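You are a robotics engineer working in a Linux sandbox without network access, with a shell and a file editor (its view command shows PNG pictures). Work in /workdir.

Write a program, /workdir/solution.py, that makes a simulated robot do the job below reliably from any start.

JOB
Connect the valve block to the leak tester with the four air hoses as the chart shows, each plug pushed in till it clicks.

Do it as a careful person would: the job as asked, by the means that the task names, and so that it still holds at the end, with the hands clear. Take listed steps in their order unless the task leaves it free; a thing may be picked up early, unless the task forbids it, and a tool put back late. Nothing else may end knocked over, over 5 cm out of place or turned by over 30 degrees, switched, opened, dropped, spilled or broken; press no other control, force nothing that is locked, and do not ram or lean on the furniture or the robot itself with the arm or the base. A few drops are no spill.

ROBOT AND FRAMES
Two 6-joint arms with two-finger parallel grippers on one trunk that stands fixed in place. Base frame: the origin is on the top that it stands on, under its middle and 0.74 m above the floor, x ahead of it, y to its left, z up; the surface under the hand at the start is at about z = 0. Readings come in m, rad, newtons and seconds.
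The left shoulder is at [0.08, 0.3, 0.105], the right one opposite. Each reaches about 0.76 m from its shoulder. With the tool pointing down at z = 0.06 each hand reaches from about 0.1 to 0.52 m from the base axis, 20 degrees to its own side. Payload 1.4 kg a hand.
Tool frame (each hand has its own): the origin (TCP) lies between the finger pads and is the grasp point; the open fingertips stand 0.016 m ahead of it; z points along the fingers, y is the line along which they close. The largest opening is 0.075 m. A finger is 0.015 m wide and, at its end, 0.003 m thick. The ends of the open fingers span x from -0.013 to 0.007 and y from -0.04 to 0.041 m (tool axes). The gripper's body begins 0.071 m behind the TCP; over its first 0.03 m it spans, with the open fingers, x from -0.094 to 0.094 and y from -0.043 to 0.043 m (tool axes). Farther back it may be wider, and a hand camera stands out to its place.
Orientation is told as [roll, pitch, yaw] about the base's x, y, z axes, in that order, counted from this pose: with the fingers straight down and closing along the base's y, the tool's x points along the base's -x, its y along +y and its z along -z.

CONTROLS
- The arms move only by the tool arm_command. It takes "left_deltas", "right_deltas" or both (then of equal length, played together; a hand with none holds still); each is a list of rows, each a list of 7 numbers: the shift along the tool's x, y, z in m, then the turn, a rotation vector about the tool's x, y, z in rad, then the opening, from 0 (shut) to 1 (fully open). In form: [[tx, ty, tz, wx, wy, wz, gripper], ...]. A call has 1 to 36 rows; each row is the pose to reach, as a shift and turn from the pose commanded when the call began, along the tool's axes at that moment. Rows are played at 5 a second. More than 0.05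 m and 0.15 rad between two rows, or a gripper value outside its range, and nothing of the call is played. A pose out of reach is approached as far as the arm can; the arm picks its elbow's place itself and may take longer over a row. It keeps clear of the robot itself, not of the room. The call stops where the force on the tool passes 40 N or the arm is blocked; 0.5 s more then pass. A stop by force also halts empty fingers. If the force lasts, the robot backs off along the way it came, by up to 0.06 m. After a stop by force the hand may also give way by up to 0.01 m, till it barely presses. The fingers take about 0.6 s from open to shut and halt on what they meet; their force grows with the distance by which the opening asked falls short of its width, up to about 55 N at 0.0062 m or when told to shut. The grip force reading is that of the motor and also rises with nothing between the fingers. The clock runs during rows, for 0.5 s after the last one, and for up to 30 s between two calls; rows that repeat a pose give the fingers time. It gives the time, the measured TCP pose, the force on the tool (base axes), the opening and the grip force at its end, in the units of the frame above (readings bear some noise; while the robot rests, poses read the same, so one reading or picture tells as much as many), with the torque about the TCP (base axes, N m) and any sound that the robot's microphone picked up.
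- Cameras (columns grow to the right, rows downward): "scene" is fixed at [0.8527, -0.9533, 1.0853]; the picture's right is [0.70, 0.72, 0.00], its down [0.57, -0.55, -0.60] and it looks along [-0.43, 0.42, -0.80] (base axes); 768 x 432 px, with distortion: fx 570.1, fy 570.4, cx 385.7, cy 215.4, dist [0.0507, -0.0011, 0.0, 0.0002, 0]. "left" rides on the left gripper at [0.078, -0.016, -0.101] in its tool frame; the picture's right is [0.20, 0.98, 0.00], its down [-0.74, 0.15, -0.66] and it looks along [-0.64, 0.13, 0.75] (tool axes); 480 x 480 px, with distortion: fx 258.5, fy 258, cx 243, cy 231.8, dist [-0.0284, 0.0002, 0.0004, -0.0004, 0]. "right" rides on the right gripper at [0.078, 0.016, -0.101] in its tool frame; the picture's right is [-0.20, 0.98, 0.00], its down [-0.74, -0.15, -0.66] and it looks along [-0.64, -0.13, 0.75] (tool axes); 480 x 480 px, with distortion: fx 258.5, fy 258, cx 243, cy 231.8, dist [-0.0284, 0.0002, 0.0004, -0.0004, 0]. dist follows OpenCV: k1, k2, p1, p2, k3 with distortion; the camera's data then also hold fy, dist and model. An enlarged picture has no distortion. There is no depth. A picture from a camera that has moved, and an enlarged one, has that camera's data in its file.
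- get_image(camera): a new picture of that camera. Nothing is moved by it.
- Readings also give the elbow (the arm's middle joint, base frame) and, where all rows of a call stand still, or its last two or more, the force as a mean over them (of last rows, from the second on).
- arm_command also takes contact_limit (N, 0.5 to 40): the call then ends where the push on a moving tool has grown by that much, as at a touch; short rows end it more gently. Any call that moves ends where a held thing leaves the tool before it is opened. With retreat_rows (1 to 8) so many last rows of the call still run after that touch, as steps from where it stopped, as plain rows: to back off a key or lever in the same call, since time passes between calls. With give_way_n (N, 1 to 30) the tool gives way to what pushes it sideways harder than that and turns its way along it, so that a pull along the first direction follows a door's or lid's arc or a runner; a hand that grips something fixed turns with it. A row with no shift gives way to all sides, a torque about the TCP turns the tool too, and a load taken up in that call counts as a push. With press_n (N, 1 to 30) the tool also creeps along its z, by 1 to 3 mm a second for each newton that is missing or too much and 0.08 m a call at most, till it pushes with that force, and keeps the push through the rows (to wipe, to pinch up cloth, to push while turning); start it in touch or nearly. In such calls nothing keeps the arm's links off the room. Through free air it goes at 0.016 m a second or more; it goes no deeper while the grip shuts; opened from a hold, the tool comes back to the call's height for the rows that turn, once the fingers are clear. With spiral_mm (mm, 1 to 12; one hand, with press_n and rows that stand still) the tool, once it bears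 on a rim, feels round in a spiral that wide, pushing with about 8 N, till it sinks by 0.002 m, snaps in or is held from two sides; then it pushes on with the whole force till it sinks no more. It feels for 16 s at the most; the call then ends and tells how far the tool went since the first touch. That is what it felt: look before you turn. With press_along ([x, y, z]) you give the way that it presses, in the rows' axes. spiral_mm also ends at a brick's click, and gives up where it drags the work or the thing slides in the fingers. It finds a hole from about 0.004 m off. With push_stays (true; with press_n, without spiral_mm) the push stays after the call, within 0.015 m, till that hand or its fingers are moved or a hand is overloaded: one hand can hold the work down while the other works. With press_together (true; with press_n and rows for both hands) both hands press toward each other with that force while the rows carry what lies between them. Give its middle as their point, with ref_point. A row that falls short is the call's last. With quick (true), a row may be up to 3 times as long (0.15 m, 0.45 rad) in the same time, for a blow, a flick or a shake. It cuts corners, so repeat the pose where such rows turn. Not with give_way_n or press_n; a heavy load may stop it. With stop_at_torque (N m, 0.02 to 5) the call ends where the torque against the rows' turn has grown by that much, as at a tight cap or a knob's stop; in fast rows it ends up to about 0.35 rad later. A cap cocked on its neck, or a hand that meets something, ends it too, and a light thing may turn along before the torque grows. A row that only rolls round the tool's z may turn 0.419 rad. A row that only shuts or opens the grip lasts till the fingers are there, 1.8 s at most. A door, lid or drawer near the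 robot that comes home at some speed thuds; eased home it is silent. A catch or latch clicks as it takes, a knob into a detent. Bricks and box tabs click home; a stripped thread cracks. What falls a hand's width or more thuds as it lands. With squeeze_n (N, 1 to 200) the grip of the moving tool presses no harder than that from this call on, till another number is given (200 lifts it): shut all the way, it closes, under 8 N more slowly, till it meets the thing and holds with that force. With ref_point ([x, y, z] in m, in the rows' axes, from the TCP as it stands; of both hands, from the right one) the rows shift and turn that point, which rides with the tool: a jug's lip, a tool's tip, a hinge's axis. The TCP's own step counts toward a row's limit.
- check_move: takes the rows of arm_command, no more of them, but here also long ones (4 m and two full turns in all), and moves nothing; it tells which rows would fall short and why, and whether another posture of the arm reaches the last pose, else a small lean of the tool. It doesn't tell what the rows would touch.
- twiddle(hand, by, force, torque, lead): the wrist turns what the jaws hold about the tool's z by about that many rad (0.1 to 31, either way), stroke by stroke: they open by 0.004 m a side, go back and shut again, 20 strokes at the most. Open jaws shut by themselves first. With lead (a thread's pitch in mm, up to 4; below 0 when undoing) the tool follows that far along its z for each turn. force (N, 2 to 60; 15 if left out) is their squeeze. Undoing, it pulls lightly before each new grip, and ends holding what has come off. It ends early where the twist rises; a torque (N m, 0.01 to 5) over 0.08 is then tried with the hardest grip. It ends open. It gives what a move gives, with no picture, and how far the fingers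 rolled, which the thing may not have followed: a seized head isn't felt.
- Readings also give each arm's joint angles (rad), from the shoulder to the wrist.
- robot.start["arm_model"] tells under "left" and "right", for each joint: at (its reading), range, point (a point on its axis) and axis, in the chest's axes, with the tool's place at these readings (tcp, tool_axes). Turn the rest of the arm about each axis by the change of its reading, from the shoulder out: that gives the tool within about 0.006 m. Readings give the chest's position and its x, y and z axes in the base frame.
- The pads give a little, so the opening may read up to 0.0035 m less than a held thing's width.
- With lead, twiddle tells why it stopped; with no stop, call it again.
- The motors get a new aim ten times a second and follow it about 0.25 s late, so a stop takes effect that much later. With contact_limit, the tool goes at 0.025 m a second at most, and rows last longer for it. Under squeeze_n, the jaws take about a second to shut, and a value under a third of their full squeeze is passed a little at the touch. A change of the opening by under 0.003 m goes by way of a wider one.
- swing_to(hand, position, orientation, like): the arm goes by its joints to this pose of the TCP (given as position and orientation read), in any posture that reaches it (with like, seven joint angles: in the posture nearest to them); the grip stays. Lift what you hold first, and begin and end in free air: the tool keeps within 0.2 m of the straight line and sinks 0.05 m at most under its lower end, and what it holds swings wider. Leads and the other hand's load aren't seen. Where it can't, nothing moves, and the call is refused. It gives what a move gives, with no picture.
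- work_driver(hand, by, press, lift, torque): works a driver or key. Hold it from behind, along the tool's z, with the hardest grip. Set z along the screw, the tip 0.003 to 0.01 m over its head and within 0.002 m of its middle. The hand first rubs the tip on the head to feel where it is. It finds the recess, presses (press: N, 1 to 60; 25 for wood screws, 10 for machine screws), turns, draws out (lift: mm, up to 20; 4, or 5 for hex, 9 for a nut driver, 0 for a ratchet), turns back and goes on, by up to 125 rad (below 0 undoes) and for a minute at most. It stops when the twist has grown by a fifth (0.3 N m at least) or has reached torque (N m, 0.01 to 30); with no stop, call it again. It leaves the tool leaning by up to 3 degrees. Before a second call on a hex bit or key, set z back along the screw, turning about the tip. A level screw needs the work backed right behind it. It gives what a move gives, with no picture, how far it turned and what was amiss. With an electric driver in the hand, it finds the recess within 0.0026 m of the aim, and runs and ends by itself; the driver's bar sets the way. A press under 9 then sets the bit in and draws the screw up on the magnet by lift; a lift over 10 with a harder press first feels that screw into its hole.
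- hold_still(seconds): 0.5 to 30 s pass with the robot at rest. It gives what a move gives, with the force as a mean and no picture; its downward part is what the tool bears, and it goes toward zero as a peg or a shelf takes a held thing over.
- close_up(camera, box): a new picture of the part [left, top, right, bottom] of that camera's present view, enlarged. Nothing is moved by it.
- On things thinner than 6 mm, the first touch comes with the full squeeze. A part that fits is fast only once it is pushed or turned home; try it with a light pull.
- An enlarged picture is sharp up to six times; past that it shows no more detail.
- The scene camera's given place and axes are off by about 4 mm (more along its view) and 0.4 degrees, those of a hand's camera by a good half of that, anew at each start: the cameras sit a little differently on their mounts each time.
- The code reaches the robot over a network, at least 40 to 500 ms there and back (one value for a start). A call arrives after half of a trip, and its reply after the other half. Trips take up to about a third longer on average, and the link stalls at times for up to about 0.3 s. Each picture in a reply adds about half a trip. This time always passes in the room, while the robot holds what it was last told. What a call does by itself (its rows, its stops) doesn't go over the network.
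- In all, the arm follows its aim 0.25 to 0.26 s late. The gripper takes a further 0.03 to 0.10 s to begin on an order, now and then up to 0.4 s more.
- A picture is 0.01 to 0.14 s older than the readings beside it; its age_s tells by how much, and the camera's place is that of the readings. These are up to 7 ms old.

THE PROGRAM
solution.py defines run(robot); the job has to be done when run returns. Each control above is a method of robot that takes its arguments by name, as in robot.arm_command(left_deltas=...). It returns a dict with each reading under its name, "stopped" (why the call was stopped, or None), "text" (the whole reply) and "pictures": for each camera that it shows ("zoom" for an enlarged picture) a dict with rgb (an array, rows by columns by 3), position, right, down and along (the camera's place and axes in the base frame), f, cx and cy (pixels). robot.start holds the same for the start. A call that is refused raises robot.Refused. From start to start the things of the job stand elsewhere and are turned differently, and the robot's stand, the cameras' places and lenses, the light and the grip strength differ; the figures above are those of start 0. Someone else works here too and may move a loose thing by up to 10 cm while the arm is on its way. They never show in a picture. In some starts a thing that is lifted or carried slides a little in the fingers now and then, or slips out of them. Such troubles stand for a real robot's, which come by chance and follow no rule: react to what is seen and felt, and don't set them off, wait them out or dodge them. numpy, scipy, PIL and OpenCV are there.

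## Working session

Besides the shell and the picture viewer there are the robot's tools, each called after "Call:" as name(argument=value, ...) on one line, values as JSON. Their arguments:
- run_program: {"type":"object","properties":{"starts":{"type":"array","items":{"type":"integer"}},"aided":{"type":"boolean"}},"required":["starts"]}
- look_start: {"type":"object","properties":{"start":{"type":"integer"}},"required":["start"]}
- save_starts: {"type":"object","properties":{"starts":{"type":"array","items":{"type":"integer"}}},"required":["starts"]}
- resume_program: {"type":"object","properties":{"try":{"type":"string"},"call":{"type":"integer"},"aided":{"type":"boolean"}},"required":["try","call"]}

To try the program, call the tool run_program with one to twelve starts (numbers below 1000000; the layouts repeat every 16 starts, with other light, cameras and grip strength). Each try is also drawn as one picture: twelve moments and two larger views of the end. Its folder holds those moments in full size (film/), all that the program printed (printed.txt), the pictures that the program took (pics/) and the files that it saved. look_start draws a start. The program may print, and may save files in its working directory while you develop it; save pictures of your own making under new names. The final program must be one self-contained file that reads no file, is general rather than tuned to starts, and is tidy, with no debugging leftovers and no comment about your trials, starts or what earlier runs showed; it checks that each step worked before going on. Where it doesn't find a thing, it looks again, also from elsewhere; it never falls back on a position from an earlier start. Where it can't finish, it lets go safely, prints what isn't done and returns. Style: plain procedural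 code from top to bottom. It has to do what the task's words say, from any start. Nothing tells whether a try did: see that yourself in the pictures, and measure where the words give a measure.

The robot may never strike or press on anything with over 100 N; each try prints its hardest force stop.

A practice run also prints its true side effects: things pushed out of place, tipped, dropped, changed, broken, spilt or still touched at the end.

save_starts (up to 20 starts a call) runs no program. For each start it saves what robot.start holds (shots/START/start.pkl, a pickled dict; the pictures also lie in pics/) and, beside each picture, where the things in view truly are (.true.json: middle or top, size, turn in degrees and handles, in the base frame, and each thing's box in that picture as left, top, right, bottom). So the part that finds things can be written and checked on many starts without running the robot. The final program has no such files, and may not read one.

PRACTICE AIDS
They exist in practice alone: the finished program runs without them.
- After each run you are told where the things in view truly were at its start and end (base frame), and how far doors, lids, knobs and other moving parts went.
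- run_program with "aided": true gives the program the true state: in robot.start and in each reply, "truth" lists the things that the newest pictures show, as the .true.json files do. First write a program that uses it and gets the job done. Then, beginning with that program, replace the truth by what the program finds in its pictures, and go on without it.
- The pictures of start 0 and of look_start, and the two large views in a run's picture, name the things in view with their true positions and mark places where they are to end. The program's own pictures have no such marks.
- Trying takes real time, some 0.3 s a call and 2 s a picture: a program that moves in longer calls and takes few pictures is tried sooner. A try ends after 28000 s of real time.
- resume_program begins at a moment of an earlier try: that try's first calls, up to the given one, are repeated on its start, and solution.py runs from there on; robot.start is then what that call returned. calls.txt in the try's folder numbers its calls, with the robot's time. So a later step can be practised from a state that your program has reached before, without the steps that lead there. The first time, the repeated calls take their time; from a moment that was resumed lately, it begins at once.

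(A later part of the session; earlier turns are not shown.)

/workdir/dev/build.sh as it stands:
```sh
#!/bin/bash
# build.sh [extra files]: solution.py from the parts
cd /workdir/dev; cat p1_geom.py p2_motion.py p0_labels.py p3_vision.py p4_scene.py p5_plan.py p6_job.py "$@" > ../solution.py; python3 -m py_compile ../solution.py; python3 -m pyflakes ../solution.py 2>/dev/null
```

```bash
cd /workdir/dev; cat p6_job.py
```

```text
# ---------------------------------------------------------------- looking round

LOOKOUT = np.array([0, -0.1, 1.3, 1.4, np.pi / 2, 0])      # a posture high over everything on the bench


def viewpoints(bot):
    """The scene camera; then, with each arm in one posture after another, the scene's and that hand's camera."""
    yield "scene"
    for hand in HANDS[::-1]:
        for swing, twist in ((-0.6, 2), (0, 2), (0.9, 2), (0.9, -2), (0, -2), (-0.6, -2), (-1.2, -2), (-1.2, 2)):
            if travel(bot, hand, LOOKOUT + [swing, 0, 0, 0, 0, twist]):
                yield from ("scene", hand)
        park(bot, hand)


def locate_units(bot):
    for camera in viewpoints(bot):
        row = find_row(bot, camera)
        if row:
            shift, bot["row"] = levelled(bot["picture"], row)
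            bot["scene shift"] = bot["scene shift"] + shift * (camera == "scene")
            return True
    return False


def learn_wiring(bot):
    """The jobs (unit, port, colour) that the chart gives, or None."""
    for camera in viewpoints(bot):
        chart, wiring = read_chart(bot, camera)
        bot["chart"] = chart if wiring else bot["chart"] or chart
        if wiring:
            return sorted((name, ports[name], colour) for colour, ports in wiring.items() for name in PORTS)
    return None


def calibrate(bot, hand):
    """Learn from a look at a label by how much each joint truly stands off its reading."""
    arm = bot["arm"][hand]
    plans = [(plan_plugging(bot, hand, name, index, 0), name, index) for name in PORTS for index in range(4)]
    for (_, roll), name, index in sorted(plan for plan in plans if plan[0])[:3]:
        origin, axes = unit_pose(bot, name)
        position, R = plugging_pose(port_pose((origin, axes), index), usual_tip(0), 0, roll, 0.012)
        seen = travel(bot, hand, inverse(arm, position + UP * 0.04, R), RELEASE_OPENING) \
            and find_label(look(bot, hand), name, (origin + UP * 0.008, axes), position)
        if seen:
            tcp, R, points, joint_axes = forward(arm, bot["q"][hand])
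            true = chained((origin, axes), relative((tcp, R), seen))
            J = np.c_[np.cross(joint_axes, tcp - points), 0.17 * joint_axes]
            miss = np.r_[true[0] - tcp, 0.17 * turn_of(true[1] @ R.T)]
            arm["at"] = arm["at"] - np.linalg.solve(J @ J.T + 0.08 ** 2 * np.eye(6), J @ miss)
            break
    park(bot, hand)


def hidden(bot, pic, points, margin=0.005):
    """Which of the points lie behind a known thing, as the picture sees them."""
    return np.any([behind_box((pic["position"] - origin) @ axes, (points - origin) @ axes, low - margin, high + margin)
                   for (origin, axes), low, high in obstacles(bot)], axis=0)


def plugs_among(bot, pic, image, places, colour, margin):
    """The loose plugs at any of the places, best first; image tells where the picture shows their colour."""
    pixels = project(pic, places)
    likely = in_view(pic, pixels) & (sample(image, pixels) > 0.4)
    for name, index in (port for port, fastened in bot["done"].items() if fastened == colour):
        plug = placed(port_pose(unit_pose(bot, name), index), AHEAD * 0.015)
        likely &= np.linalg.norm(pixels - project(pic, plug), axis=-1) > 0.035 * pixels_per_metre(pic, plug)
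    places = places[likely]
    return [{"score": score, "centre": centre, "heading": heading, "colour": colour, "width": PLUG_WIDTH, "behind": 0}
            for score, centre, heading in find_plugs(pic, image, places[~hidden(bot, pic, places, margin)])]


def same_plug(plug, other):
    return plug["colour"] == other["colour"] and np.linalg.norm(plug["centre"] - other["centre"]) < 0.025


def survey(bot, camera):
    """Find the loose plugs, and map where the hoses lie."""
    pic = look(bot, camera)
    if camera == "scene":
        bot["chart"] = search_chart(pic) or bot["chart"]
    cells = bot["cells"] = placed(bot["row"], bench_grid(*MAP_AREA, 0.004 - PORT_HEIGHT, MAP_CELL))
    bot["map"] = {colour: np.zeros(cells.shape[:2], np.float32) for colour in COLOURS}
    bot["unseen"], bot["mapped from"], found = np.ones(cells.shape[:2], bool), pic["position"], []
    for half in (cells[:len(cells) // 2 + 20], cells[len(cells) // 2 - 20:]):
        zoom = zoom_on(bot, camera, pic, half[::20, ::20].reshape(-1, 3))
        pixels = project(zoom, cells)
        seen = in_view(zoom, pixels) & ~hidden(bot, zoom, cells)
        bot["unseen"] &= ~seen
        for colour, image in colour_maps(zoom).items():
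            bot["map"][colour] = np.maximum(bot["map"][colour], sample(image, pixels) * seen)
            found += plugs_among(bot, zoom, image, half + UP * (PLUG_HEIGHT - 0.004), colour, 0.005)
    for plug in found:      # a hand's camera, which has had a closer look, knows better
        plug["score"] -= 0.12 * sum(same_plug(plug, missed) for missed in bot["missed"])
        plug.update(next((seen for seen in bot["reversed"][::-1] if same_plug(plug, seen)), {}))
    bot["plugs"], least = {colour: [] for colour in COLOURS}, 0.6 if camera == "scene" else 0.76
    for plug in sorted(found, key=lambda plug: -plug["score"]):
        known = bot["plugs"][plug["colour"]]
        loose = 2 - list(bot["done"].values()).count(plug["colour"])
        if len(known) < loose and plug["score"] > least and not any(same_plug(plug, other) for other in known):
            known.append(plug)
    bot["across"] = {colour: lying_on(bot, colour) for colour in COLOURS}
    bot["peril"] = {colour: hose_peril(bot, colour) for colour in COLOURS}


def has_slid(bot, pic, maps, port):
    """Whether a plug stands farther out of its port than when the scene camera first saw it there."""
    origin, axes = port_pose(unit_pose(bot, port[0]), port[1])
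    along, aside = np.mgrid[-0.016:0.056:0.0005, -0.007:0.0071:0.001][..., None]
    pixels = project(pic, origin + axes[:, 0] * along + unit(np.cross(pic["position"] - origin, axes[:, 0])) * aside)
    shown = {colour: sample(image, pixels) for colour, image in maps.items()}
    own = shown.pop(bot["done"][port])
    bare = in_view(pic, pixels) & (np.max(list(shown.values()), axis=0) < 0.15)
    own_before, bare_before = bot["seated"].setdefault(port, (own[:-24], bare[:-24]))
    misfits = [np.average((own[k:k - 24] - own_before) ** 2, weights=(bare[k:k - 24] & bare_before) + 1e-6)
               for k in range(24)]
    return np.argmin(misfits) > 2 and min(misfits) < misfits[0] - 0.008


def check_ports(bot):
    """Strike off the plugs that no camera shows in their ports any more, and note those that have slid outward."""
    doubtful = dict(bot["done"])
    body = np.mgrid[0.006:0.022:0.005, -0.008:0.009:0.002, -0.004:0.005:0.004].reshape(3, 4, -1).T
    for count, camera in enumerate(viewpoints(bot) if doubtful else []):
        pic = zoom_on(bot, camera, look(bot, camera), placed(bot["row"], box_corners((0, -0.22, 0), (0.04, 0.22, 0))))
        maps = colour_maps(pic)
        if count == 0:
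            bot["slid"] = [port for port in bot["done"] if has_slid(bot, pic, maps, port)]
        any_hose = cv2.dilate(np.max(list(maps.values()), axis=0), np.ones((3, 3)))      # one may lie across a plug
        for (name, index), colour in list(doubtful.items()):
            pixels = project(pic, placed(port_pose(unit_pose(bot, name), index), body))
            own, covered = (sample(np.dstack([maps[colour], any_hose]), pixels).T * in_view(pic, pixels).T).mean(1)
            if np.any((own > 0.35) & (covered > 0.8)):
                del doubtful[name, index]
        if not doubtful:
            break
    bot["done"] = {port: colour for port, colour in bot["done"].items() if port not in doubtful}
    bot["slid"] = [port for port in bot["slid"] if port not in doubtful]


def sight(bot, hand, thing, radius):
    """The thing as the hand's camera sees it within radius of where it is expected, or None."""
    pic, centre = look(bot, hand), thing["centre"]
    image = colour_maps(pic)[thing["colour"]]
    if thing["width"] == PLUG_WIDTH:
        places = bench_grid(centre - radius, centre + radius, PLUG_HEIGHT, 0.002)
        plugs = [plug for plug in plugs_among(bot, pic, image, places, thing["colour"], -0.008) if plug["score"] > 0.7]
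        return max(plugs, key=lambda plug: plug["score"] - 2 * np.linalg.norm(plug["centre"] - centre), default=None)
    bend, aside = combinations(np.radians(np.arange(-48, 49, 4)), np.arange(-radius, radius, 0.001))
    along, across = combinations(np.linspace(-0.012, 0.012, 9), np.linspace(-0.004, 0.004, 5))
    headings = thing["heading"] + bend
    centres = centre + level(thing["heading"] + np.pi / 2) * aside[:, None]
    strips = centres[:, None] + level(headings)[:, None] * along[:, None] \
        + level(headings + np.pi / 2)[:, None] * across[:, None]
    shown = sample(image, project(pic, strips)).mean(1) - 2 * np.abs(aside) - 0.1 * np.abs(bend)
    return dict(thing, centre=centres[shown.argmax()], heading=headings[shown.argmax()]) if shown.max() > 0.3 else None


def gripped_plug(bot, hand, colour):
    """The gripped plug's tip in the tool's frame, its pitch and how far its face stands ahead of the TCP, or None."""
    pic = zoom_on(bot, hand, bot["robot"].start["pictures"][hand], placed(
        read_pose(bot["robot"].start, hand), box_corners((-0.018, -0.022, 0.003), (0.038, 0.022, 0.012))))
    tool = bot["pose"][hand]
    plug, share = find_held_plug(pic, tool, -GRIP_PITCH)
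    body, tip = sample(colour_maps(pic)[colour], project(pic, placed(chained(tool, plug), [
        [[-0.003, side, -0.007] for side in (-0.002, 0, 0.002)], [[ahead, 0, 0] for ahead in (0.009, 0.012, 0.014)]])))
    if share < 0.4 or body.mean() < 0.25 or tip.min() > 0.4:
        return None
    ray = plug[0] - bot["arm"][hand]["camera"]
    ahead = plug[0][0] + ray[0] / ray[2] * (0.0095 - plug[0][2])
    return placed(plug, AHEAD * PLUG_TIP), np.arcsin(plug[1][2, 0]), ahead


# ---------------------------------------------------------------- handling

AIM_OFFSETS = 0.001 * np.array([[0, 0, 0.8], [0, 0, 2.2], [0, 1.4, 0.8], [0, -1.4, 0.8], [0, 0, -0.8]])
CARRY_HEIGHT = 0.07
MOST_STEPS = 60
MOST_SECONDS = 6000


def holds(bot, hand, width):
    return width - 0.003 < bot["reading"][hand + "_opening"] < width + 0.0025


def let_go(bot, hand, opening):
    """Open the fingers over the bench, lifting the hand by as much as the lower one sinks."""
    position, R = bot["pose"][hand]
    lift = 0.003 + abs(R[2, 1]) * (opening - bot["reading"][hand + "_opening"]) / 2
    play(bot, hand, [resting(bot, hand) + inverse(bot["arm"][hand], position + UP * lift, R) - bot["q"][hand]], opening)


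def grip_on_bench(bot, hand, position, R, width):
    """Lower the hand till its fingers touch the bench, and shut them. Returns whether they hold that width."""
    if not nudge(bot, hand, position, R, 0.005, learn=False):
        return False
    sinking = inverse(bot["arm"][hand], position - UP * 0.005, R) - inverse(bot["arm"][hand], position, R)
    for _ in range(6):
        height = bot["pose"][hand][0][2]
        if not play_route(bot, hand, [bot["aim"][hand] + sinking]):
            return False
        if bot["pose"][hand][0][2] > height - 0.002 and bot["reading"][hand + "_force"][2] > 3.5:
            break
    slant = abs(R[2, 1]) * (bot["opening"][hand] - width) / 2      # closing lifts the lower finger by this much
    if slant > 0.001:
        play(bot, hand, [bot["aim"][hand] + sinking * slant / 0.005], width + 0.005)
    set_opening(bot, hand, 0.0 if width == PLUG_WIDTH else width - 0.005)
    return holds(bot, hand, width)


def can_reach(bot, hand, position, R, opening):
    """Whether the arm can take the pose, or each of many, and keep off everything known."""
    arm = bot["arm"][hand]
    q = inverse(arm, position, R)
    return (slack(arm, q + ELBOW_RESERVE / 2) > 0.02) & (clearance(arm, q, opening, obstacles(bot)) > -0.003)


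def take(bot, grip, way):
    """Go to the thing, centre the hand over it by its camera, and grip it. A hanging hose is caught in a wide grip."""
    hand, thing, (position, R) = grip["hand"], grip["thing"], grip["pose"]
    if not travel(bot, hand, inverse(bot["arm"][hand], position + UP * HOVER, R), grip["opening"]):
        return False
    for radius in () if way == "haul" else (0.05, 0.02, 0.015):
        seen = sight(bot, hand, thing, radius)
        if seen is None:
            bot["missed"].append(grip["thing"])
            return False
        twist = wrap(seen["heading"] - thing["heading"])
        if abs(twist) > np.pi / 2 and radius == 0.05 and seen["score"] > 0.8:
            bot["reversed"].append(seen)
            return False
        twist = wrap(2 * twist) / 2
        options = turns(UP, twist * np.linspace(1, 0, 5)) @ R
        places = bench_pose(seen["centre"], options, grip["opening"])
        fits = can_reach(bot, hand, places, options, grip["opening"])
        if not fits.any():
            return False
        thing, position, R = seen, places[fits.argmax()], options[fits.argmax()]
        if radius < 0.05 and np.linalg.norm((position - bot["pose"][hand][0])[:2]) < 0.003:
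            break
        if not nudge(bot, hand, position + UP * 0.022, R, 0.015):
            return False
    return grip_on_bench(bot, hand, position, R, thing["width"])


def settle_grip(bot, hand, job):
    """Check how the plug lies in the fingers, and grip it anew till that suits. Returns what gripped_plug does."""
    name, index, colour = job
    for regrips in (2, 1, 0):
        held = gripped_plug(bot, hand, colour)
        if held is None:
            return None
        _, pitch, ahead = held
        centre = placed(bot["pose"][hand], [ahead - PLUG_BODY / 2, 0, 0.009]) * [1, 1, 0] + UP * PLUG_HEIGHT
        R = bot["pose"][hand][1] @ turns(SIDE, GRIP_PITCH - pitch)
        position = bench_pose(centre, R, RELEASE_OPENING)
        again = regrips and can_reach(bot, hand, position, R, RELEASE_OPENING)
        plugging = plan_plugging(bot, hand, name, index, pitch)
        if plugging and (plugging[0] < 0.8 or not again) and 0.011 < ahead < 0.023:
            return held
        if not again:
            return None
        let_go(bot, hand, RELEASE_OPENING)
        lifted = nudge(bot, hand, position + UP * 0.008, R, 0.005)
        if not (lifted and grip_on_bench(bot, hand, position, R, PLUG_WIDTH)):
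            return None


def lay_down(bot, hand, width, poses):
    """Carry what the hand holds through the poses, and let go of it at the last."""
    position, R = poses[-1]
    carried = rise(bot, hand, CARRY_HEIGHT) and all(
        holds(bot, hand, width) and travel(bot, hand, inverse(bot["arm"][hand], *pose)) for pose in poses[:-1])
    if carried and holds(bot, hand, width) and nudge(bot, hand, position + UP * 0.012, R, 0.015):
        nudge(bot, hand, position, R, 0.005, learn=False)
    set_opening(bot, hand, width + 0.012)


def new_task(bot, hand, name, index):
    """What is known while a hand works at a port, with a plug lying in its fingers as one was last seen to."""
    expected, (tip, pitch) = unit_pose(bot, name), bot["held"][hand]
    return {"hand": hand, "name": name, "index": index, "unit": expected, "port": port_pose(expected, index),
            "tip": tip, "pitch": pitch, "roll": plan_plugging(bot, hand, name, index, pitch)[1],
            "offset": AIM_OFFSETS[0]}


def sight_port(bot, task):
    """Bring the task's port up to date from the unit's label. Returns whether that was seen."""
    pic = look(bot, task["hand"])
    seen = find_label(pic, task["name"], task["unit"], bot["pose"][task["hand"]][0])
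    if seen:
        task["unit"], task["port"] = seen, port_pose(seen, task["index"])
    return bool(seen)


def tip_place(bot, task):
    """Where the plug's tip is, from the point that is aimed at and along the port's axes."""
    return (placed(bot["pose"][task["hand"]], task["tip"]) - task["port"][0]) @ task["port"][1] - task["offset"]


def pose_at(task, gap):
    """Tool pose that puts the plug's tip that far in front of the port."""
    port = placed(task["port"], task["offset"]), task["port"][1]
    return plugging_pose(port, task["tip"], task["pitch"], task["roll"], gap)


def draw_near(bot, task):
    """Approach the unit till its label comes into view."""
    return any(nudge(bot, task["hand"], *pose_at(task, gap)) and sight_port(bot, task) for gap in (0.022, 0.012, 0.004))


def line_up(bot, task):
    """Bring the plug's tip before the middle of the port, and then up to it."""
    hand = task["hand"]
    for gap in (0.008, 0.004, 0.003, 0.003):
        if not nudge(bot, hand, *pose_at(task, gap)):
            return False
        sight_port(bot, task)
        miss = tip_place(bot, task)
        if miss[0] < 0.006 and np.linalg.norm(miss[1:]) < 0.0012:
            break
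    done = nudge(bot, hand, *pose_at(task, -0.002), 0.004, learn=False)
    task["lead"] = bot["aim"][hand] - bot["q"][hand]
    return done


def bear(bot, task, q, force):
    """Rest at these joint angles and push along the port's axis; below zero it pulls. Returns tip_place."""
    point, axes = task["port"]
    play_route(bot, task["hand"], [lean(bot["arm"][task["hand"]], q, point, axes @ AHEAD * -force)] * 2)
    sight_port(bot, task)
    return tip_place(bot, task)


def joints_at(bot, task, gap):
    return inverse(bot["arm"][task["hand"]], *pose_at(task, gap))


def edge_to_middle(bot, task):
    """Rest the tip lightly on the unit's face, and edge it toward the point aimed at till it is there or sinks in."""
    for _ in range(8):
        miss = bear(bot, task, joints_at(bot, task, -0.004) + task["lead"], 2)
        off = np.linalg.norm(miss[1:])
        if miss[0] < -0.0035 or off < 0.0008:
            break
        position, R = pose_at(task, -0.004)
        step = task["port"][1] @ (miss * [0, -1, -1]) / off * np.clip(off, 0.0015, 0.003)
        task["lead"] += inverse(bot["arm"][task["hand"]], position + step, R) - joints_at(bot, task, -0.004)


def push_home(bot, task):
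    """Push the plug in till it clicks, and try it with a light pull. Returns whether it is fast."""
    hand, clicks = task["hand"], bot["clicks"]
    for task["offset"] in AIM_OFFSETS:
        edge_to_middle(bot, task)
        for force in (3, 7, 11, 15, 19, 23):
            gap = bear(bot, task, joints_at(bot, task, -PLUG_TIP) + task["lead"], force)[0]
            if bot["clicks"] > clicks or (force > 10 and gap > -0.005):
                break
        if bot["clicks"] > clicks or gap < -0.005 or not holds(bot, hand, PLUG_WIDTH):
            break
    gap = bear(bot, task, resting(bot, hand), 0)[0]
    if bot["clicks"] == clicks and gap > 0.002 - PLUG_TIP:
        return False
    home = resting(bot, hand)
    if bear(bot, task, home, -6)[0] > gap + 0.006:
        return False
    play_route(bot, hand, [lean(bot["arm"][hand], home, task["port"][0], task["port"][1] @ AHEAD * -5)] * 2 + [home])
    return True


def back_off(bot, task):
    """Draw the plug straight out of the port and clear of it."""
    gap = tip_place(bot, task)[0]
    for force in (-4, -8, -12, -16):
        if gap < -0.001:
            gap = bear(bot, task, joints_at(bot, task, gap + 0.005) + bot["lag"][task["hand"]].mean(0), force)[0]
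    nudge(bot, task["hand"], *pose_at(task, 0.032), learn=False)


def plug_in(bot, hand, job, held):
    """Carry the gripped plug to its port and push it in. Returns whether it is fast there."""
    name, index, colour = job
    bot["held"][hand] = held[:2]
    task = new_task(bot, hand, name, index)
    position, R = pose_at(task, STAND_OFF)
    if not (rise(bot, hand, CARRY_HEIGHT) and travel(bot, hand, inverse(bot["arm"][hand], position + UP * 0.025, R))):
        return False
    for _ in range(3):
        held = holds(bot, hand, PLUG_WIDTH) and gripped_plug(bot, hand, colour)
        plugging = held and 0.009 < held[2] < 0.026 and plan_plugging(bot, hand, name, index, held[1])
        if not plugging:
            return False
        task.update(tip=held[0], pitch=held[1], roll=plugging[1], offset=AIM_OFFSETS[0])
        found = draw_near(bot, task)
        if found and line_up(bot, task) and push_home(bot, task):
            return True
        back_off(bot, task)
        if not found:
            break
    return False


def leave_plug(bot, hand):
    """Let go of a plug that is in, and draw the fingers off it."""
    set_opening(bot, hand, RELEASE_OPENING)
    position, R = bot["pose"][hand]
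    nudge(bot, hand, position - R[:, 2] * 0.025 + UP * 0.015 + bot["row"][1] @ AHEAD * 0.015, R, learn=False)


def press_again(bot, name, index):
    """Grip a plug that has slid outward in its port, and push it home."""
    colour = bot["done"].pop((name, index))      # it is no obstacle to the hand that is to grip it
    plans = {hand: plan_plugging(bot, hand, name, index, bot["held"][hand][1]) for hand in HANDS}
    hand = min(HANDS, key=lambda hand: plans[hand] or (np.inf,))
    task = plans[hand] and new_task(bot, hand, name, index)
    bot["done"][name, index] = colour
    if not task:
        return
    position, R = pose_at(task, 0.012)
    there = travel(bot, hand, inverse(bot["arm"][hand], position - R[:, 2] * 0.05, R), RELEASE_OPENING)
    for gap, height in ((-0.004, 0.032), (-0.008, 0.022), (-0.011, 0.012), (-0.011, 0)):
        there = there and sight_port(bot, task)
        position, R = pose_at(task, gap)
        there = there and nudge(bot, hand, position - R[:, 2] * height, R, 0.005)
    if there:
        set_opening(bot, hand, 0.0)
        start = resting(bot, hand)
        for force in (9, 17, 25) if holds(bot, hand, PLUG_WIDTH) else ():
            bear(bot, task, start, force)
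        bear(bot, task, resting(bot, hand), 0)
    leave_plug(bot, hand)
    park(bot, hand)


def put_back(bot, grip, job):
    """After a step that failed, lay down what the hand still holds where it is handy."""
    hand, width = grip["hand"], grip["thing"]["width"]
    if bot["pose"][hand][0][2] > 0.035 and bot["opening"][hand] < width and holds(bot, hand, width):
        position, R = bot["pose"][hand]
        thing = dict(grip["thing"], centre=position * [1, 1, 0], heading=heading_of(R[:, 0]) - grip["flip"])
        laying = plan_laying(bot, dict(grip, thing=thing), handy_places(bot, job))
        position, R = grip["pose"]
        lay_down(bot, hand, width, laying[1] if laying else [(over(position, thing), R), (position, R)])
    else:
        let_go(bot, hand, max(bot["reading"][hand + "_opening"], width) + 0.009)


def do_step(bot, job, way, grip, poses):
    """Carry out a step and note how it went. It ends with the hand empty and parked."""
    hand = grip["hand"]
    worked = take(bot, grip, way)
    if worked and way == "plug in":
        held = settle_grip(bot, hand, job)
        worked = bool(held) and plug_in(bot, hand, job, held)
    if not worked:
        put_back(bot, grip, job)
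        rise(bot, hand)
    elif way == "plug in":
        bot["done"][job[:2]] = job[2]
        leave_plug(bot, hand)
    else:
        lay_down(bot, hand, grip["thing"]["width"], poses)
        rise(bot, hand)
    park(bot, hand)
    bot["tries"].append((job, way))
    if worked:
        bot.update(moved=None if way == "plug in" else job, failed=[], missed=[], reversed=[])
    else:
        bot["failed"].append((job, hand))


def due_jobs(bot, jobs):
    """The jobs to choose from: those that finish a hose, if there are any.

    But its loop, as it forms, would sweep the end of a hose that lies across it off the bench; that goes in first.
    """
    swept = {job: [other for other in jobs if other[0] == job[0] and other[2] in bot["across"][job[2]]]
             for job in jobs if job[2] in bot["done"].values()}
    return [job for job in swept if not swept[job]] or sum(swept.values(), []) or jobs


def next_step(bot, jobs):
    """First a hanging end is hauled in; then comes a plug that is due and that some camera shows.

    Where that leads nowhere, any hose may be moved, also one whose plug is not seen.
    """
    hopeful = [job for job in jobs if sum(bot["failed"].count((job, hand)) for hand in HANDS) < 4]
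    for camera in viewpoints(bot):
        survey(bot, camera)
        due = [job for job in due_jobs(bot, jobs) if job in hopeful and plug_for(bot, job)]
        step = plan_step(bot, jobs, itertools.product(hopeful, ["haul"])) \
            or plan_step(bot, jobs, itertools.product(due, WAYS))
        if step:
            return step
    survey(bot, "scene")
    bot["failed"] = []
    return plan_step(bot, jobs, itertools.product(jobs, WAYS))


def connect(bot, wiring):
    """Work till all plugs are fast in their ports, or nothing more can be done."""
    while len(bot["tries"]) < MOST_STEPS and bot["reading"]["clock"] < MOST_SECONDS:
        jobs = [job for job in wiring if job[:2] not in bot["done"]]
        slid = [port for port in bot["slid"] if bot["tries"].count(port) < 2]
        step = jobs and next_step(bot, jobs)
        park_both(bot)
        if step:
            do_step(bot, *step)
        elif slid:
            press_again(bot, *slid[0])
            bot["tries"].append(slid[0])
        else:
            return
        check_ports(bot)


def run(robot):
    bot = make_bot(robot)
    reset_aims(bot)
    for hand in HANDS:
        play_route(bot, hand, [bot["aim"][hand] - [0, 0.4, 0, 0, 0, 0]], RELEASE_OPENING)
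        park(bot, hand)
    wiring = locate_units(bot) and learn_wiring(bot)
    if not wiring:
        print("Not done: no hose is connected; the", "chart" if bot["row"] else "units", "could not be made out.")
        return
    for hand in HANDS:
        calibrate(bot, hand)
    connect(bot, wiring)
    park_both(bot)
    undone = [job for job in wiring if job[:2] not in bot["done"] or job[:2] in bot["slid"]]
    for name, index, colour in undone:
        print(f"Not done: the {colour} hose is not fast in port {PORTS[name][index]} of the {name}.")
    if not undone:
        print("All four hoses are connected.")
```

```bash
cd /workdir/dev; ./build.sh dbg.py x.py; tail -3 ../solution.py; cat st.sh
```

```text
        _run(robot); survey(BOT[0],'scene'); log('final')
    except Exception: log(traceback.format_exc()); builtins.print('crashed')
MAXSTEPS=30
#!/bin/bash
# one line a step
python3 - "$@" <<'P'
import sys,re
for run in sys.argv[1:]:
    print('==',run); cur=None; n=0; DASH=[0]
    for l in open('/workdir/runs/%s/log.txt'%run):
        l=l.rstrip().replace("'","")
        if l.startswith('plan_step'):
            m=re.match(r'plan_step \(\(\((\w+), (\d), (\w+)\), ([\w ]+)\), (\w+), cost (\S+) op \S+ \w+ \[(\S+), (\S+)\] (\S+) deg (\S+) b(\S+), R\(h,p,r\)=\[(\S+), (\S+), (\S+)\], (.*)',l)
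            if not m: print("-",end="") if not DASH[0] else None; DASH[0]=1; continue
            g=m.groups(); n+=1; DASH[0]=0; lay=re.findall(r'-?[\d.]+',g[14].replace('->',''))
            cur=['%2d %s%d %s %s %s c%s (%.0f,%.0f,%s) b%s [%.0f %.0f %.0f]>%s'%(n,g[0][0],int(g[1])+1,g[2][0],g[3].split()[-1],g[4][0],g[5],float(g[6]),float(g[7]),g[8],g[10][2:],float(g[11]),float(g[12]),float(g[13]),','.join('%.0f'%float(x) for k,x in enumerate(lay) if k!=2))]
        elif l.startswith('do_step'): print(' '.join(cur),'OK' if 'True' in l else 'FAIL',l.split()[2],l.split()[4][4:])
        elif cur is not None:
            if l.startswith('  sight None'): cur.append('nosight')
            elif l.startswith('  grip_on_bench'): cur.append('g' if 'True' in l else 'g!'+l.split()[2])
            elif l.startswith('  gripped_plug None'): cur.append('noplug')
            elif l.startswith('  sight_port False'): cur.append('nolabel')
            elif l.startswith(' line_up False'): cur.append('L!')
            elif l.startswith(' push_home'): cur.append('P' if 'True' in l else 'P!')
            elif l.startswith('    travel False'): cur.append('travel!')
            elif l.startswith('!!') and not re.fullmatch(r'!! +\[(heard: snap, )?stops so far: \d+, the hardest at \d+ N\]',l): cur.append('{'+l[5:45]+'}')
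            elif l.startswith('Traceback'): print('CRASH')
P
```

Call:
run_program(starts=[124,140,129,136,138,131,137,127,123,130,156,145], aided=true)

```text
start 124: the program ran to its end; ended at 602 s after 522 calls; force stops 0; side effects: none; picture: runs/035_start124/film.png
truly, at the start (base frame, m): blue air hose middle [0.408, -0.361, 0.004]; blue hose plug middle [0.448, -0.662, 0.008], turned -178.0 degrees; blue hose plug middle [0.356, -0.06, 0.008], turned -174.0 degrees; red air hose middle [0.485, -0.367, 0.005]; red hose plug middle [0.484, -0.676, 0.008], turned -176.0 degrees; red hose plug middle [0.509, -0.059, 0.008], turned 87.0 degrees; yellow air hose middle [0.418, -0.288, 0.005]; yellow hose plug middle [0.389, -0.593, 0.008], turned -34.0 degrees; yellow hose plug middle [0.405, 0.016, 0.008], turned -154.0 degrees; green air hose middle [0.487, -0.172, 0.004]; green hose plug middle [0.527, -0.474, 0.008], turned -175.0 degrees; green hose plug middle [0.441, 0.129, 0.008], turned -175.0 degrees; hose chart middle [0.08, -0.63, 0.133], turned 94.0 degrees
truly, at the end (base frame, m): blue air hose middle [0.467, -0.329, 0.02]; blue hose plug middle [0.325, -0.484, 0.045], turned -91.0 degrees; blue hose plug middle [0.325, -0.162, 0.045], turned 91.0 degrees; red air hose middle [0.474, -0.33, 0.025]; red hose plug middle [0.325, -0.438, 0.045], turned -91.0 degrees; red hose plug middle [0.325, -0.254, 0.045], turned -89.0 degrees; yellow air hose middle [0.469, -0.28, 0.023]; yellow hose plug middle [0.325, -0.392, 0.045], turned 90.0 degrees; yellow hose plug middle [0.325, -0.116, 0.045], turned 88.0 degrees; green air hose middle [0.478, -0.285, 0.022]; green hose plug middle [0.325, -0.346, 0.045],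 turned -95.0 degrees; green hose plug middle [0.325, -0.208, 0.045], turned -88.0 degrees; hose chart middle [0.08, -0.63, 0.133], turned 94.0 degrees
All four hoses are connected.

start 140: the program ran to its end; ended at 869 s after 538 calls; force stops 0; side effects: none; picture: runs/035_start140/film.png
truly, at the start (base frame, m): blue air hose middle [0.408, -0.361, 0.004]; blue hose plug middle [0.448, -0.662, 0.008], turned -178.0 degrees; blue hose plug middle [0.356, -0.06, 0.008], turned -174.0 degrees; red air hose middle [0.485, -0.367, 0.005]; red hose plug middle [0.484, -0.676, 0.008], turned -176.0 degrees; red hose plug middle [0.509, -0.059, 0.008], turned 87.0 degrees; yellow air hose middle [0.418, -0.288, 0.005]; yellow hose plug middle [0.389, -0.593, 0.008], turned -34.0 degrees; yellow hose plug middle [0.405, 0.016, 0.008], turned -154.0 degrees; green air hose middle [0.487, -0.172, 0.004]; green hose plug middle [0.527, -0.474, 0.008], turned -175.0 degrees; green hose plug middle [0.441, 0.129, 0.008], turned -175.0 degrees; hose chart middle [0.08, -0.63, 0.133], turned 94.0 degrees
truly, at the end (base frame, m): blue air hose middle [0.465, -0.308, 0.021]; blue hose plug middle [0.325, -0.484, 0.045], turned -92.0 degrees; blue hose plug middle [0.325, -0.162, 0.045], turned 92.0 degrees; red air hose middle [0.473, -0.319, 0.025]; red hose plug middle [0.325, -0.438, 0.045], turned -92.0 degrees; red hose plug middle [0.325, -0.254, 0.045], turned -88.0 degrees; yellow air hose middle [0.474, -0.273, 0.026]; yellow hose plug middle [0.325, -0.392, 0.045], turned 90.0 degrees; yellow hose plug middle [0.325, -0.116, 0.045], turned 89.0 degrees; green air hose middle [0.477, -0.284, 0.026]; green hose plug middle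 [0.325, -0.346, 0.045], turned -92.0 degrees; green hose plug middle [0.325, -0.208, 0.045], turned -89.0 degrees; hose chart middle [0.08, -0.63, 0.133], turned 94.0 degrees
All four hoses are connected.

start 129: the program ran to its end; ended at 481 s after 432 calls; force stops 0; side effects: none; picture: runs/035_start129/film.png
truly, at the start (base frame, m): blue air hose middle [0.379, -0.203, 0.004]; blue hose plug middle [0.369, -0.513, 0.008], turned -179.0 degrees; blue hose plug middle [0.391, 0.106, 0.008], turned -177.0 degrees; red air hose middle [0.485, -0.396, 0.005]; red hose plug middle [0.47, -0.703, 0.008], turned -9.0 degrees; red hose plug middle [0.537, -0.092, 0.008], turned -176.0 degrees; yellow air hose middle [0.414, -0.318, 0.004]; yellow hose plug middle [0.412, -0.627, 0.008], turned -164.0 degrees; yellow hose plug middle [0.467, -0.015, 0.008], turned 71.0 degrees; green air hose middle [0.488, -0.28, 0.004]; green hose plug middle [0.534, -0.586, 0.008], turned -173.0 degrees; green hose plug middle [0.444, 0.025, 0.008], turned -77.0 degrees; hose chart middle [-0.016, -0.663, 0.133], turned 85.0 degrees
truly, at the end (base frame, m): blue air hose middle [0.466, -0.316, 0.019]; blue hose plug middle [0.325, -0.484, 0.045], turned -88.0 degrees; blue hose plug middle [0.325, -0.162, 0.045], turned 93.0 degrees; red air hose middle [0.476, -0.316, 0.022]; red hose plug middle [0.325, -0.438, 0.045], turned -90.0 degrees; red hose plug middle [0.325, -0.254, 0.045], turned -84.0 degrees; yellow air hose middle [0.469, -0.282, 0.022]; yellow hose plug middle [0.325, -0.392, 0.045], turned -81.0 degrees; yellow hose plug middle [0.325, -0.116, 0.045], turned 89.0 degrees; green air hose middle [0.481, -0.297, 0.027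]; green hose plug middle [0.325, -0.346, 0.045], turned 80.0 degrees; green hose plug middle [0.325, -0.208, 0.045], turned -91.0 degrees; hose chart middle [-0.016, -0.663, 0.133], turned 85.0 degrees
All four hoses are connected.

start 136: the program ran to its end; ended at 547 s after 431 calls; force stops 0; side effects: none; picture: runs/035_start136/film.png
truly, at the start (base frame, m): blue air hose middle [0.459, -0.336, 0.005]; blue hose plug middle [0.483, -0.644, 0.008], turned -145.0 degrees; blue hose plug middle [0.465, -0.029, 0.008], turned -179.0 degrees; red air hose middle [0.489, -0.4, 0.005]; red hose plug middle [0.444, -0.705, 0.008], turned 174.0 degrees; red hose plug middle [0.562, -0.101, 0.008], turned -14.0 degrees; yellow air hose middle [0.394, -0.303, 0.004]; yellow hose plug middle [0.388, -0.613, 0.008], turned -177.0 degrees; yellow hose plug middle [0.398, 0.007, 0.008], turned -178.0 degrees; green air hose middle [0.448, -0.338, 0.007]; green hose plug middle [0.427, -0.647, 0.008], turned -3.0 degrees; green hose plug middle [0.502, -0.038, 0.008], turned 150.0 degrees; hose chart middle [-0.009, -0.639, 0.133], turned 79.0 degrees
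truly, at the end (base frame, m): blue air hose middle [0.469, -0.318, 0.022]; blue hose plug middle [0.325, -0.484, 0.045], turned 90.0 degrees; blue hose plug middle [0.325, -0.162, 0.045], turned 90.0 degrees; red air hose middle [0.476, -0.33, 0.025]; red hose plug middle [0.325, -0.438, 0.045], turned 94.0 degrees; red hose plug middle [0.325, -0.254, 0.045], turned -84.0 degrees; yellow air hose middle [0.471, -0.278, 0.022]; yellow hose plug middle [0.325, -0.392, 0.045], turned 90.0 degrees; yellow hose plug middle [0.325, -0.116, 0.045], turned 90.0 degrees; green air hose middle [0.481, -0.293, 0.024]; green hose plug middle [0.325, -0.346, 0.045], turned -91.0 degrees; green hose plug middle [0.325, -0.208, 0.045], turned 91.0 degrees; hose chart middle [-0.009, -0.639, 0.133], turned 79.0 degrees
All four hoses are connected.

start 138: the program ran to its end; ended at 771 s after 631 calls; force stops 0; side effects: none; picture: runs/035_start138/film.png
truly, at the start (base frame, m): blue air hose middle [0.377, -0.304, 0.007]; blue hose plug middle [0.333, -0.606, 0.009], turned -15.0 degrees; blue hose plug middle [0.325, -0.006, 0.008], turned -158.0 degrees; red air hose middle [0.51, -0.355, 0.005]; red hose plug middle [0.464, -0.657, 0.008], turned 173.0 degrees; red hose plug middle [0.542, -0.048, 0.008], turned 179.0 degrees; yellow air hose middle [0.487, -0.433, 0.007]; yellow hose plug middle [0.525, -0.734, 0.008], turned -172.0 degrees; yellow hose plug middle [0.373, -0.16, 0.008], turned 45.0 degrees; green air hose middle [0.44, -0.183, 0.005]; green hose plug middle [0.342, -0.469, 0.008], turned -45.0 degrees; green hose plug middle [0.472, 0.123, 0.008], turned -180.0 degrees; hose chart middle [0.008, -0.667, 0.133],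 turned 91.0 degrees
truly, at the end (base frame, m): blue air hose middle [0.43, -0.302, 0.047]; blue hose plug middle [0.326, -0.484, 0.045], turned -89.0 degrees; blue hose plug middle [0.325, -0.162, 0.045], turned -89.0 degrees; red air hose middle [0.454, -0.279, 0.03]; red hose plug middle [0.325, -0.438, 0.045], turned 91.0 degrees; red hose plug middle [0.325, -0.254, 0.045], turned -87.0 degrees; yellow air hose middle [0.47, -0.255, 0.022]; yellow hose plug middle [0.325, -0.392, 0.045], turned -95.0 degrees; yellow hose plug middle [0.325, -0.116, 0.045], turned -88.0 degrees; green air hose middle [0.46, -0.231, 0.03]; green hose plug middle [0.325, -0.346, 0.045], turned -91.0 degrees; green hose plug middle [0.325, -0.208, 0.045], turned -119.0 degrees; hose chart middle [0.008, -0.667, 0.133], turned 91.0 degrees
All four hoses are connected.

start 131: the program ran to its end; ended at 502 s after 437 calls; force stops 0; side effects: none; picture: runs/035_start131/film.png
truly, at the start (base frame, m): blue air hose middle [0.338, -0.187, 0.004]; blue hose plug middle [0.345, -0.497, 0.008], turned -175.0 degrees; blue hose plug middle [0.332, 0.123, 0.008], turned -173.0 degrees; red air hose middle [0.446, -0.253, 0.005]; red hose plug middle [0.431, -0.561, 0.008], turned -18.0 degrees; red hose plug middle [0.439, 0.056, 0.008], turned -172.0 degrees; yellow air hose middle [0.438, -0.323, 0.007]; yellow hose plug middle [0.48, -0.629, 0.008], turned 6.0 degrees; yellow hose plug middle [0.376, -0.02, 0.008], turned -165.0 degrees; green air hose middle [0.493, -0.167, 0.004]; green hose plug middle [0.504, -0.477, 0.008], turned -174.0 degrees; green hose plug middle [0.481, 0.143, 0.008], turned -172.0 degrees; hose chart middle [0.06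, -0.682, 0.133], turned 99.0 degrees
truly, at the end (base frame, m): blue air hose middle [0.417, -0.279, 0.023]; blue hose plug middle [0.325, -0.484, 0.045], turned 108.0 degrees; blue hose plug middle [0.325, -0.162, 0.045], turned 92.0 degrees; red air hose middle [0.448, -0.282, 0.024]; red hose plug middle [0.325, -0.438, 0.045], turned -91.0 degrees; red hose plug middle [0.325, -0.254, 0.045], turned 91.0 degrees; yellow air hose middle [0.457, -0.291, 0.024]; yellow hose plug middle [0.325, -0.392, 0.045], turned -90.0 degrees; yellow hose plug middle [0.325, -0.116, 0.045], turned -89.0 degrees; green air hose middle [0.482, -0.289, 0.022]; green hose plug middle [0.325, -0.346, 0.045], turned -93.0 degrees; green hose plug middle [0.325, -0.208, 0.045], turned -88.0 degrees; hose chart middle [0.06, -0.682, 0.133], turned 99.0 degrees
All four hoses are connected.

start 137: the program ran to its end; ended at 586 s after 417 calls; force stops 0; side effects: none; picture: runs/035_start137/film.png
truly, at the start (base frame, m): blue air hose middle [0.441, -0.313, 0.005]; blue hose plug middle [0.435, -0.622, 0.008], turned -176.0 degrees; blue hose plug middle [0.471, -0.008, 0.008], turned 79.0 degrees; red air hose middle [0.44, -0.245, 0.007]; red hose plug middle [0.463, -0.551, 0.008], turned 77.0 degrees; red hose plug middle [0.461, 0.063, 0.008], turned -179.0 degrees; yellow air hose middle [0.38, -0.274, 0.004]; yellow hose plug middle [0.35, -0.582, 0.008], turned 178.0 degrees; yellow hose plug middle [0.409, 0.035, 0.008], turned 178.0 degrees; green air hose middle [0.512, -0.337, 0.004]; green hose plug middle [0.475, -0.645, 0.008], turned 178.0 degrees; green hose plug middle [0.549, -0.029, 0.008], turned -180.0 degrees
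truly, at the end (base frame, m): blue air hose middle [0.468, -0.326, 0.022]; blue hose plug middle [0.325, -0.484, 0.045], turned 90.0 degrees; blue hose plug middle [0.325, -0.162, 0.045], turned 89.0 degrees; red air hose middle [0.479, -0.325, 0.025]; red hose plug middle [0.325, -0.438, 0.045], turned -91.0 degrees; red hose plug middle [0.325, -0.254, 0.045], turned -91.0 degrees; yellow air hose middle [0.468, -0.283, 0.023]; yellow hose plug middle [0.325, -0.392, 0.045], turned 90.0 degrees; yellow hose plug middle [0.325, -0.116, 0.045], turned 90.0 degrees; green air hose middle [0.48, -0.287, 0.025]; green hose plug middle [0.325, -0.346, 0.045], turned 121.0 degrees; green hose plug middle [0.325, -0.208, 0.045], turned -87.0 degrees
All four hoses are connected.

start 127: the program ran to its end; ended at 659 s after 512 calls; force stops 0; side effects: none; picture: runs/035_start127/film.png
truly, at the start (base frame, m): blue air hose middle [0.415, -0.319, 0.004]; blue hose plug middle [0.391, -0.628, 0.008], turned -169.0 degrees; blue hose plug middle [0.464, -0.013, 0.008], turned -175.0 degrees; red air hose middle [0.521, -0.429, 0.004]; red hose plug middle [0.596, -0.729, 0.008], turned -155.0 degrees; red hose plug middle [0.451, -0.127, 0.008], turned -83.0 degrees; yellow air hose middle [0.36, -0.4, 0.004]; yellow hose plug middle [0.379, -0.708, 0.008], turned -179.0 degrees; yellow hose plug middle [0.34, -0.09, 0.008], turned -174.0 degrees; green air hose middle [0.53, -0.332, 0.005]; green hose plug middle [0.502, -0.638, 0.008], turned 77.0 degrees; green hose plug middle [0.511, -0.024, 0.008], turned -9.0 degrees; hose chart middle [0.018, -0.683, 0.133], turned 76.0 degrees
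truly, at the end (base frame, m): blue air hose middle [0.468, -0.309, 0.023]; blue hose plug middle [0.325, -0.484, 0.045], turned 92.0 degrees; blue hose plug middle [0.325, -0.162, 0.045], turned 90.0 degrees; red air hose middle [0.477, -0.318, 0.025]; red hose plug middle [0.325, -0.438, 0.045], turned 91.0 degrees; red hose plug middle [0.325, -0.254, 0.045], turned -87.0 degrees; yellow air hose middle [0.465, -0.272, 0.025]; yellow hose plug middle [0.325, -0.392, 0.045], turned -89.0 degrees; yellow hose plug middle [0.325, -0.116, 0.045], turned 89.0 degrees; green air hose middle [0.483, -0.286, 0.025]; green hose plug middle [0.325, -0.346, 0.045], turned 119.0 degrees; green hose plug middle [0.325, -0.208, 0.045], turned 89.0 degrees; hose chart middle [0.018, -0.683, 0.133], turned 76.0 degrees
All four hoses are connected.

start 123: the program ran to its end; ended at 488 s after 432 calls; force stops 0; side effects: none; picture: runs/035_start123/film.png
truly, at the start (base frame, m): blue air hose middle [0.411, -0.335, 0.005]; blue hose plug middle [0.332, -0.632, 0.008], turned 72.0 degrees; blue hose plug middle [0.474, -0.032, 0.008], turned 172.0 degrees; red air hose middle [0.504, -0.195, 0.004]; red hose plug middle [0.437, -0.495, 0.008], turned -166.0 degrees; red hose plug middle [0.582, 0.102, 0.008], turned -175.0 degrees; yellow air hose middle [0.365, -0.447, 0.004]; yellow hose plug middle [0.36, -0.757, 0.008], turned -180.0 degrees; yellow hose plug middle [0.37, -0.136, 0.008], turned -172.0 degrees; green air hose middle [0.53, -0.273, 0.005]; green hose plug middle [0.484, -0.578, 0.008], turned -175.0 degrees; green hose plug middle [0.521, 0.035, 0.008], turned 67.0 degrees
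truly, at the end (base frame, m): blue air hose middle [0.468, -0.316, 0.023]; blue hose plug middle [0.325, -0.484, 0.045], turned -91.0 degrees; blue hose plug middle [0.325, -0.162, 0.045], turned 91.0 degrees; red air hose middle [0.478, -0.316, 0.026]; red hose plug middle [0.325, -0.438, 0.045], turned 91.0 degrees; red hose plug middle [0.325, -0.254, 0.045], turned -83.0 degrees; yellow air hose middle [0.47, -0.274, 0.024]; yellow hose plug middle [0.325, -0.392, 0.045], turned -90.0 degrees; yellow hose plug middle [0.325, -0.116, 0.045], turned 90.0 degrees; green air hose middle [0.482, -0.296, 0.027]; green hose plug middle [0.325, -0.346, 0.045], turned -93.0 degrees; green hose plug middle [0.325, -0.208, 0.045], turned -88.0 degrees
All four hoses are connected.

start 130: the program ran to its end; ended at 509 s after 461 calls; force stops 0; side effects: none; picture: runs/035_start130/film.png
truly, at the start (base frame, m): blue air hose middle [0.472, -0.346, 0.004]; blue hose plug middle [0.46, -0.655, 0.008], turned -176.0 degrees; blue hose plug middle [0.472, -0.037, 0.008], turned 178.0 degrees; red air hose middle [0.503, -0.198, 0.005]; red hose plug middle [0.424, -0.498, 0.008], turned 139.0 degrees; red hose plug middle [0.53, 0.108, 0.008], turned -165.0 degrees; yellow air hose middle [0.381, -0.268, 0.004]; yellow hose plug middle [0.398, -0.577, 0.008], turned -173.0 degrees; yellow hose plug middle [0.362, 0.042, 0.008], turned -173.0 degrees; green air hose middle [0.535, -0.135, 0.005]; green hose plug middle [0.579, -0.438, 0.008], turned -171.0 degrees; green hose plug middle [0.418, 0.148, 0.008], turned 19.0 degrees; hose chart middle [-0.011, -0.711, 0.133], turned 94.0 degrees
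truly, at the end (base frame, m): blue air hose middle [0.467, -0.324, 0.02]; blue hose plug middle [0.325, -0.484, 0.045], turned -91.0 degrees; blue hose plug middle [0.325, -0.162, 0.045], turned 90.0 degrees; red air hose middle [0.476, -0.317, 0.026]; red hose plug middle [0.325, -0.438, 0.045], turned -91.0 degrees; red hose plug middle [0.325, -0.254, 0.045], turned -89.0 degrees; yellow air hose middle [0.468, -0.283, 0.023]; yellow hose plug middle [0.325, -0.392, 0.045], turned 90.0 degrees; yellow hose plug middle [0.325, -0.116, 0.045], turned 89.0 degrees; green air hose middle [0.482, -0.284, 0.023]; green hose plug middle [0.325, -0.346, 0.045], turned 93.0 degrees; green hose plug middle [0.325, -0.208, 0.045], turned 90.0 degrees
All four hoses are connected.

start 156: the program ran to its end; ended at 608 s after 488 calls; force stops 0; side effects: none; picture: runs/035_start156/film.png
truly, at the start (base frame, m): blue air hose middle [0.408, -0.361, 0.004]; blue hose plug middle [0.448, -0.662, 0.008], turned -178.0 degrees; blue hose plug middle [0.356, -0.06, 0.008], turned -174.0 degrees; red air hose middle [0.485, -0.367, 0.005]; red hose plug middle [0.484, -0.676, 0.008], turned -176.0 degrees; red hose plug middle [0.509, -0.059, 0.008], turned 87.0 degrees; yellow air hose middle [0.418, -0.288, 0.005]; yellow hose plug middle [0.389, -0.593, 0.008], turned -34.0 degrees; yellow hose plug middle [0.405, 0.016, 0.008], turned -154.0 degrees; green air hose middle [0.487, -0.172, 0.004]; green hose plug middle [0.527, -0.474, 0.008], turned -175.0 degrees; green hose plug middle [0.441, 0.129, 0.008], turned -175.0 degrees; hose chart middle [0.08, -0.63, 0.133], turned 94.0 degrees
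truly, at the end (base frame, m): blue air hose middle [0.457, -0.302, 0.028]; blue hose plug middle [0.325, -0.483, 0.045], turned -93.0 degrees; blue hose plug middle [0.325, -0.162, 0.045], turned 91.0 degrees; red air hose middle [0.47, -0.312, 0.023]; red hose plug middle [0.325, -0.438, 0.045], turned 90.0 degrees; red hose plug middle [0.325, -0.253, 0.045], turned -81.0 degrees; yellow air hose middle [0.476, -0.264, 0.024]; yellow hose plug middle [0.325, -0.392, 0.045], turned 90.0 degrees; yellow hose plug middle [0.325, -0.116, 0.045], turned 88.0 degrees; green air hose middle [0.479, -0.266, 0.024]; green hose plug middle [0.325, -0.346, 0.045], turned -96.0 degrees; green hose plug middle [0.325, -0.208, 0.045], turned 89.0 degrees; hose chart middle [0.08, -0.63, 0.133], turned 94.0 degrees
All four hoses are connected.

start 145: the program ran to its end; ended at 656 s after 523 calls; force stops 0; side effects: none; picture: runs/035_start145/film.png
truly, at the start (base frame, m): blue air hose middle [0.379, -0.203, 0.004]; blue hose plug middle [0.369, -0.513, 0.008], turned -179.0 degrees; blue hose plug middle [0.391, 0.106, 0.008], turned -177.0 degrees; red air hose middle [0.485, -0.396, 0.005]; red hose plug middle [0.47, -0.703, 0.008], turned -9.0 degrees; red hose plug middle [0.537, -0.092, 0.008], turned -176.0 degrees; yellow air hose middle [0.414, -0.318, 0.004]; yellow hose plug middle [0.412, -0.627, 0.008], turned -164.0 degrees; yellow hose plug middle [0.467, -0.015, 0.008], turned 71.0 degrees; green air hose middle [0.488, -0.28, 0.004]; green hose plug middle [0.534, -0.586, 0.008], turned -173.0 degrees; green hose plug middle [0.444, 0.025, 0.008], turned -77.0 degrees; hose chart middle [-0.016, -0.663, 0.133],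 turned 85.0 degrees
truly, at the end (base frame, m): blue air hose middle [0.468, -0.319, 0.02]; blue hose plug middle [0.325, -0.484, 0.045], turned -90.0 degrees; blue hose plug middle [0.325, -0.162, 0.045], turned 90.0 degrees; red air hose middle [0.472, -0.316, 0.024]; red hose plug middle [0.325, -0.438, 0.045], turned -88.0 degrees; red hose plug middle [0.325, -0.254, 0.045], turned -85.0 degrees; yellow air hose middle [0.47, -0.273, 0.027]; yellow hose plug middle [0.325, -0.392, 0.045], turned 11.0 degrees; yellow hose plug middle [0.325, -0.116, 0.045], turned 90.0 degrees; green air hose middle [0.482, -0.294, 0.029]; green hose plug middle [0.325, -0.346, 0.045], turned 86.0 degrees; green hose plug middle [0.325, -0.208, 0.045], turned 90.0 degrees; hose chart middle [-0.016, -0.663, 0.133], turned 85.0 degrees
All four hoses are connected.
```

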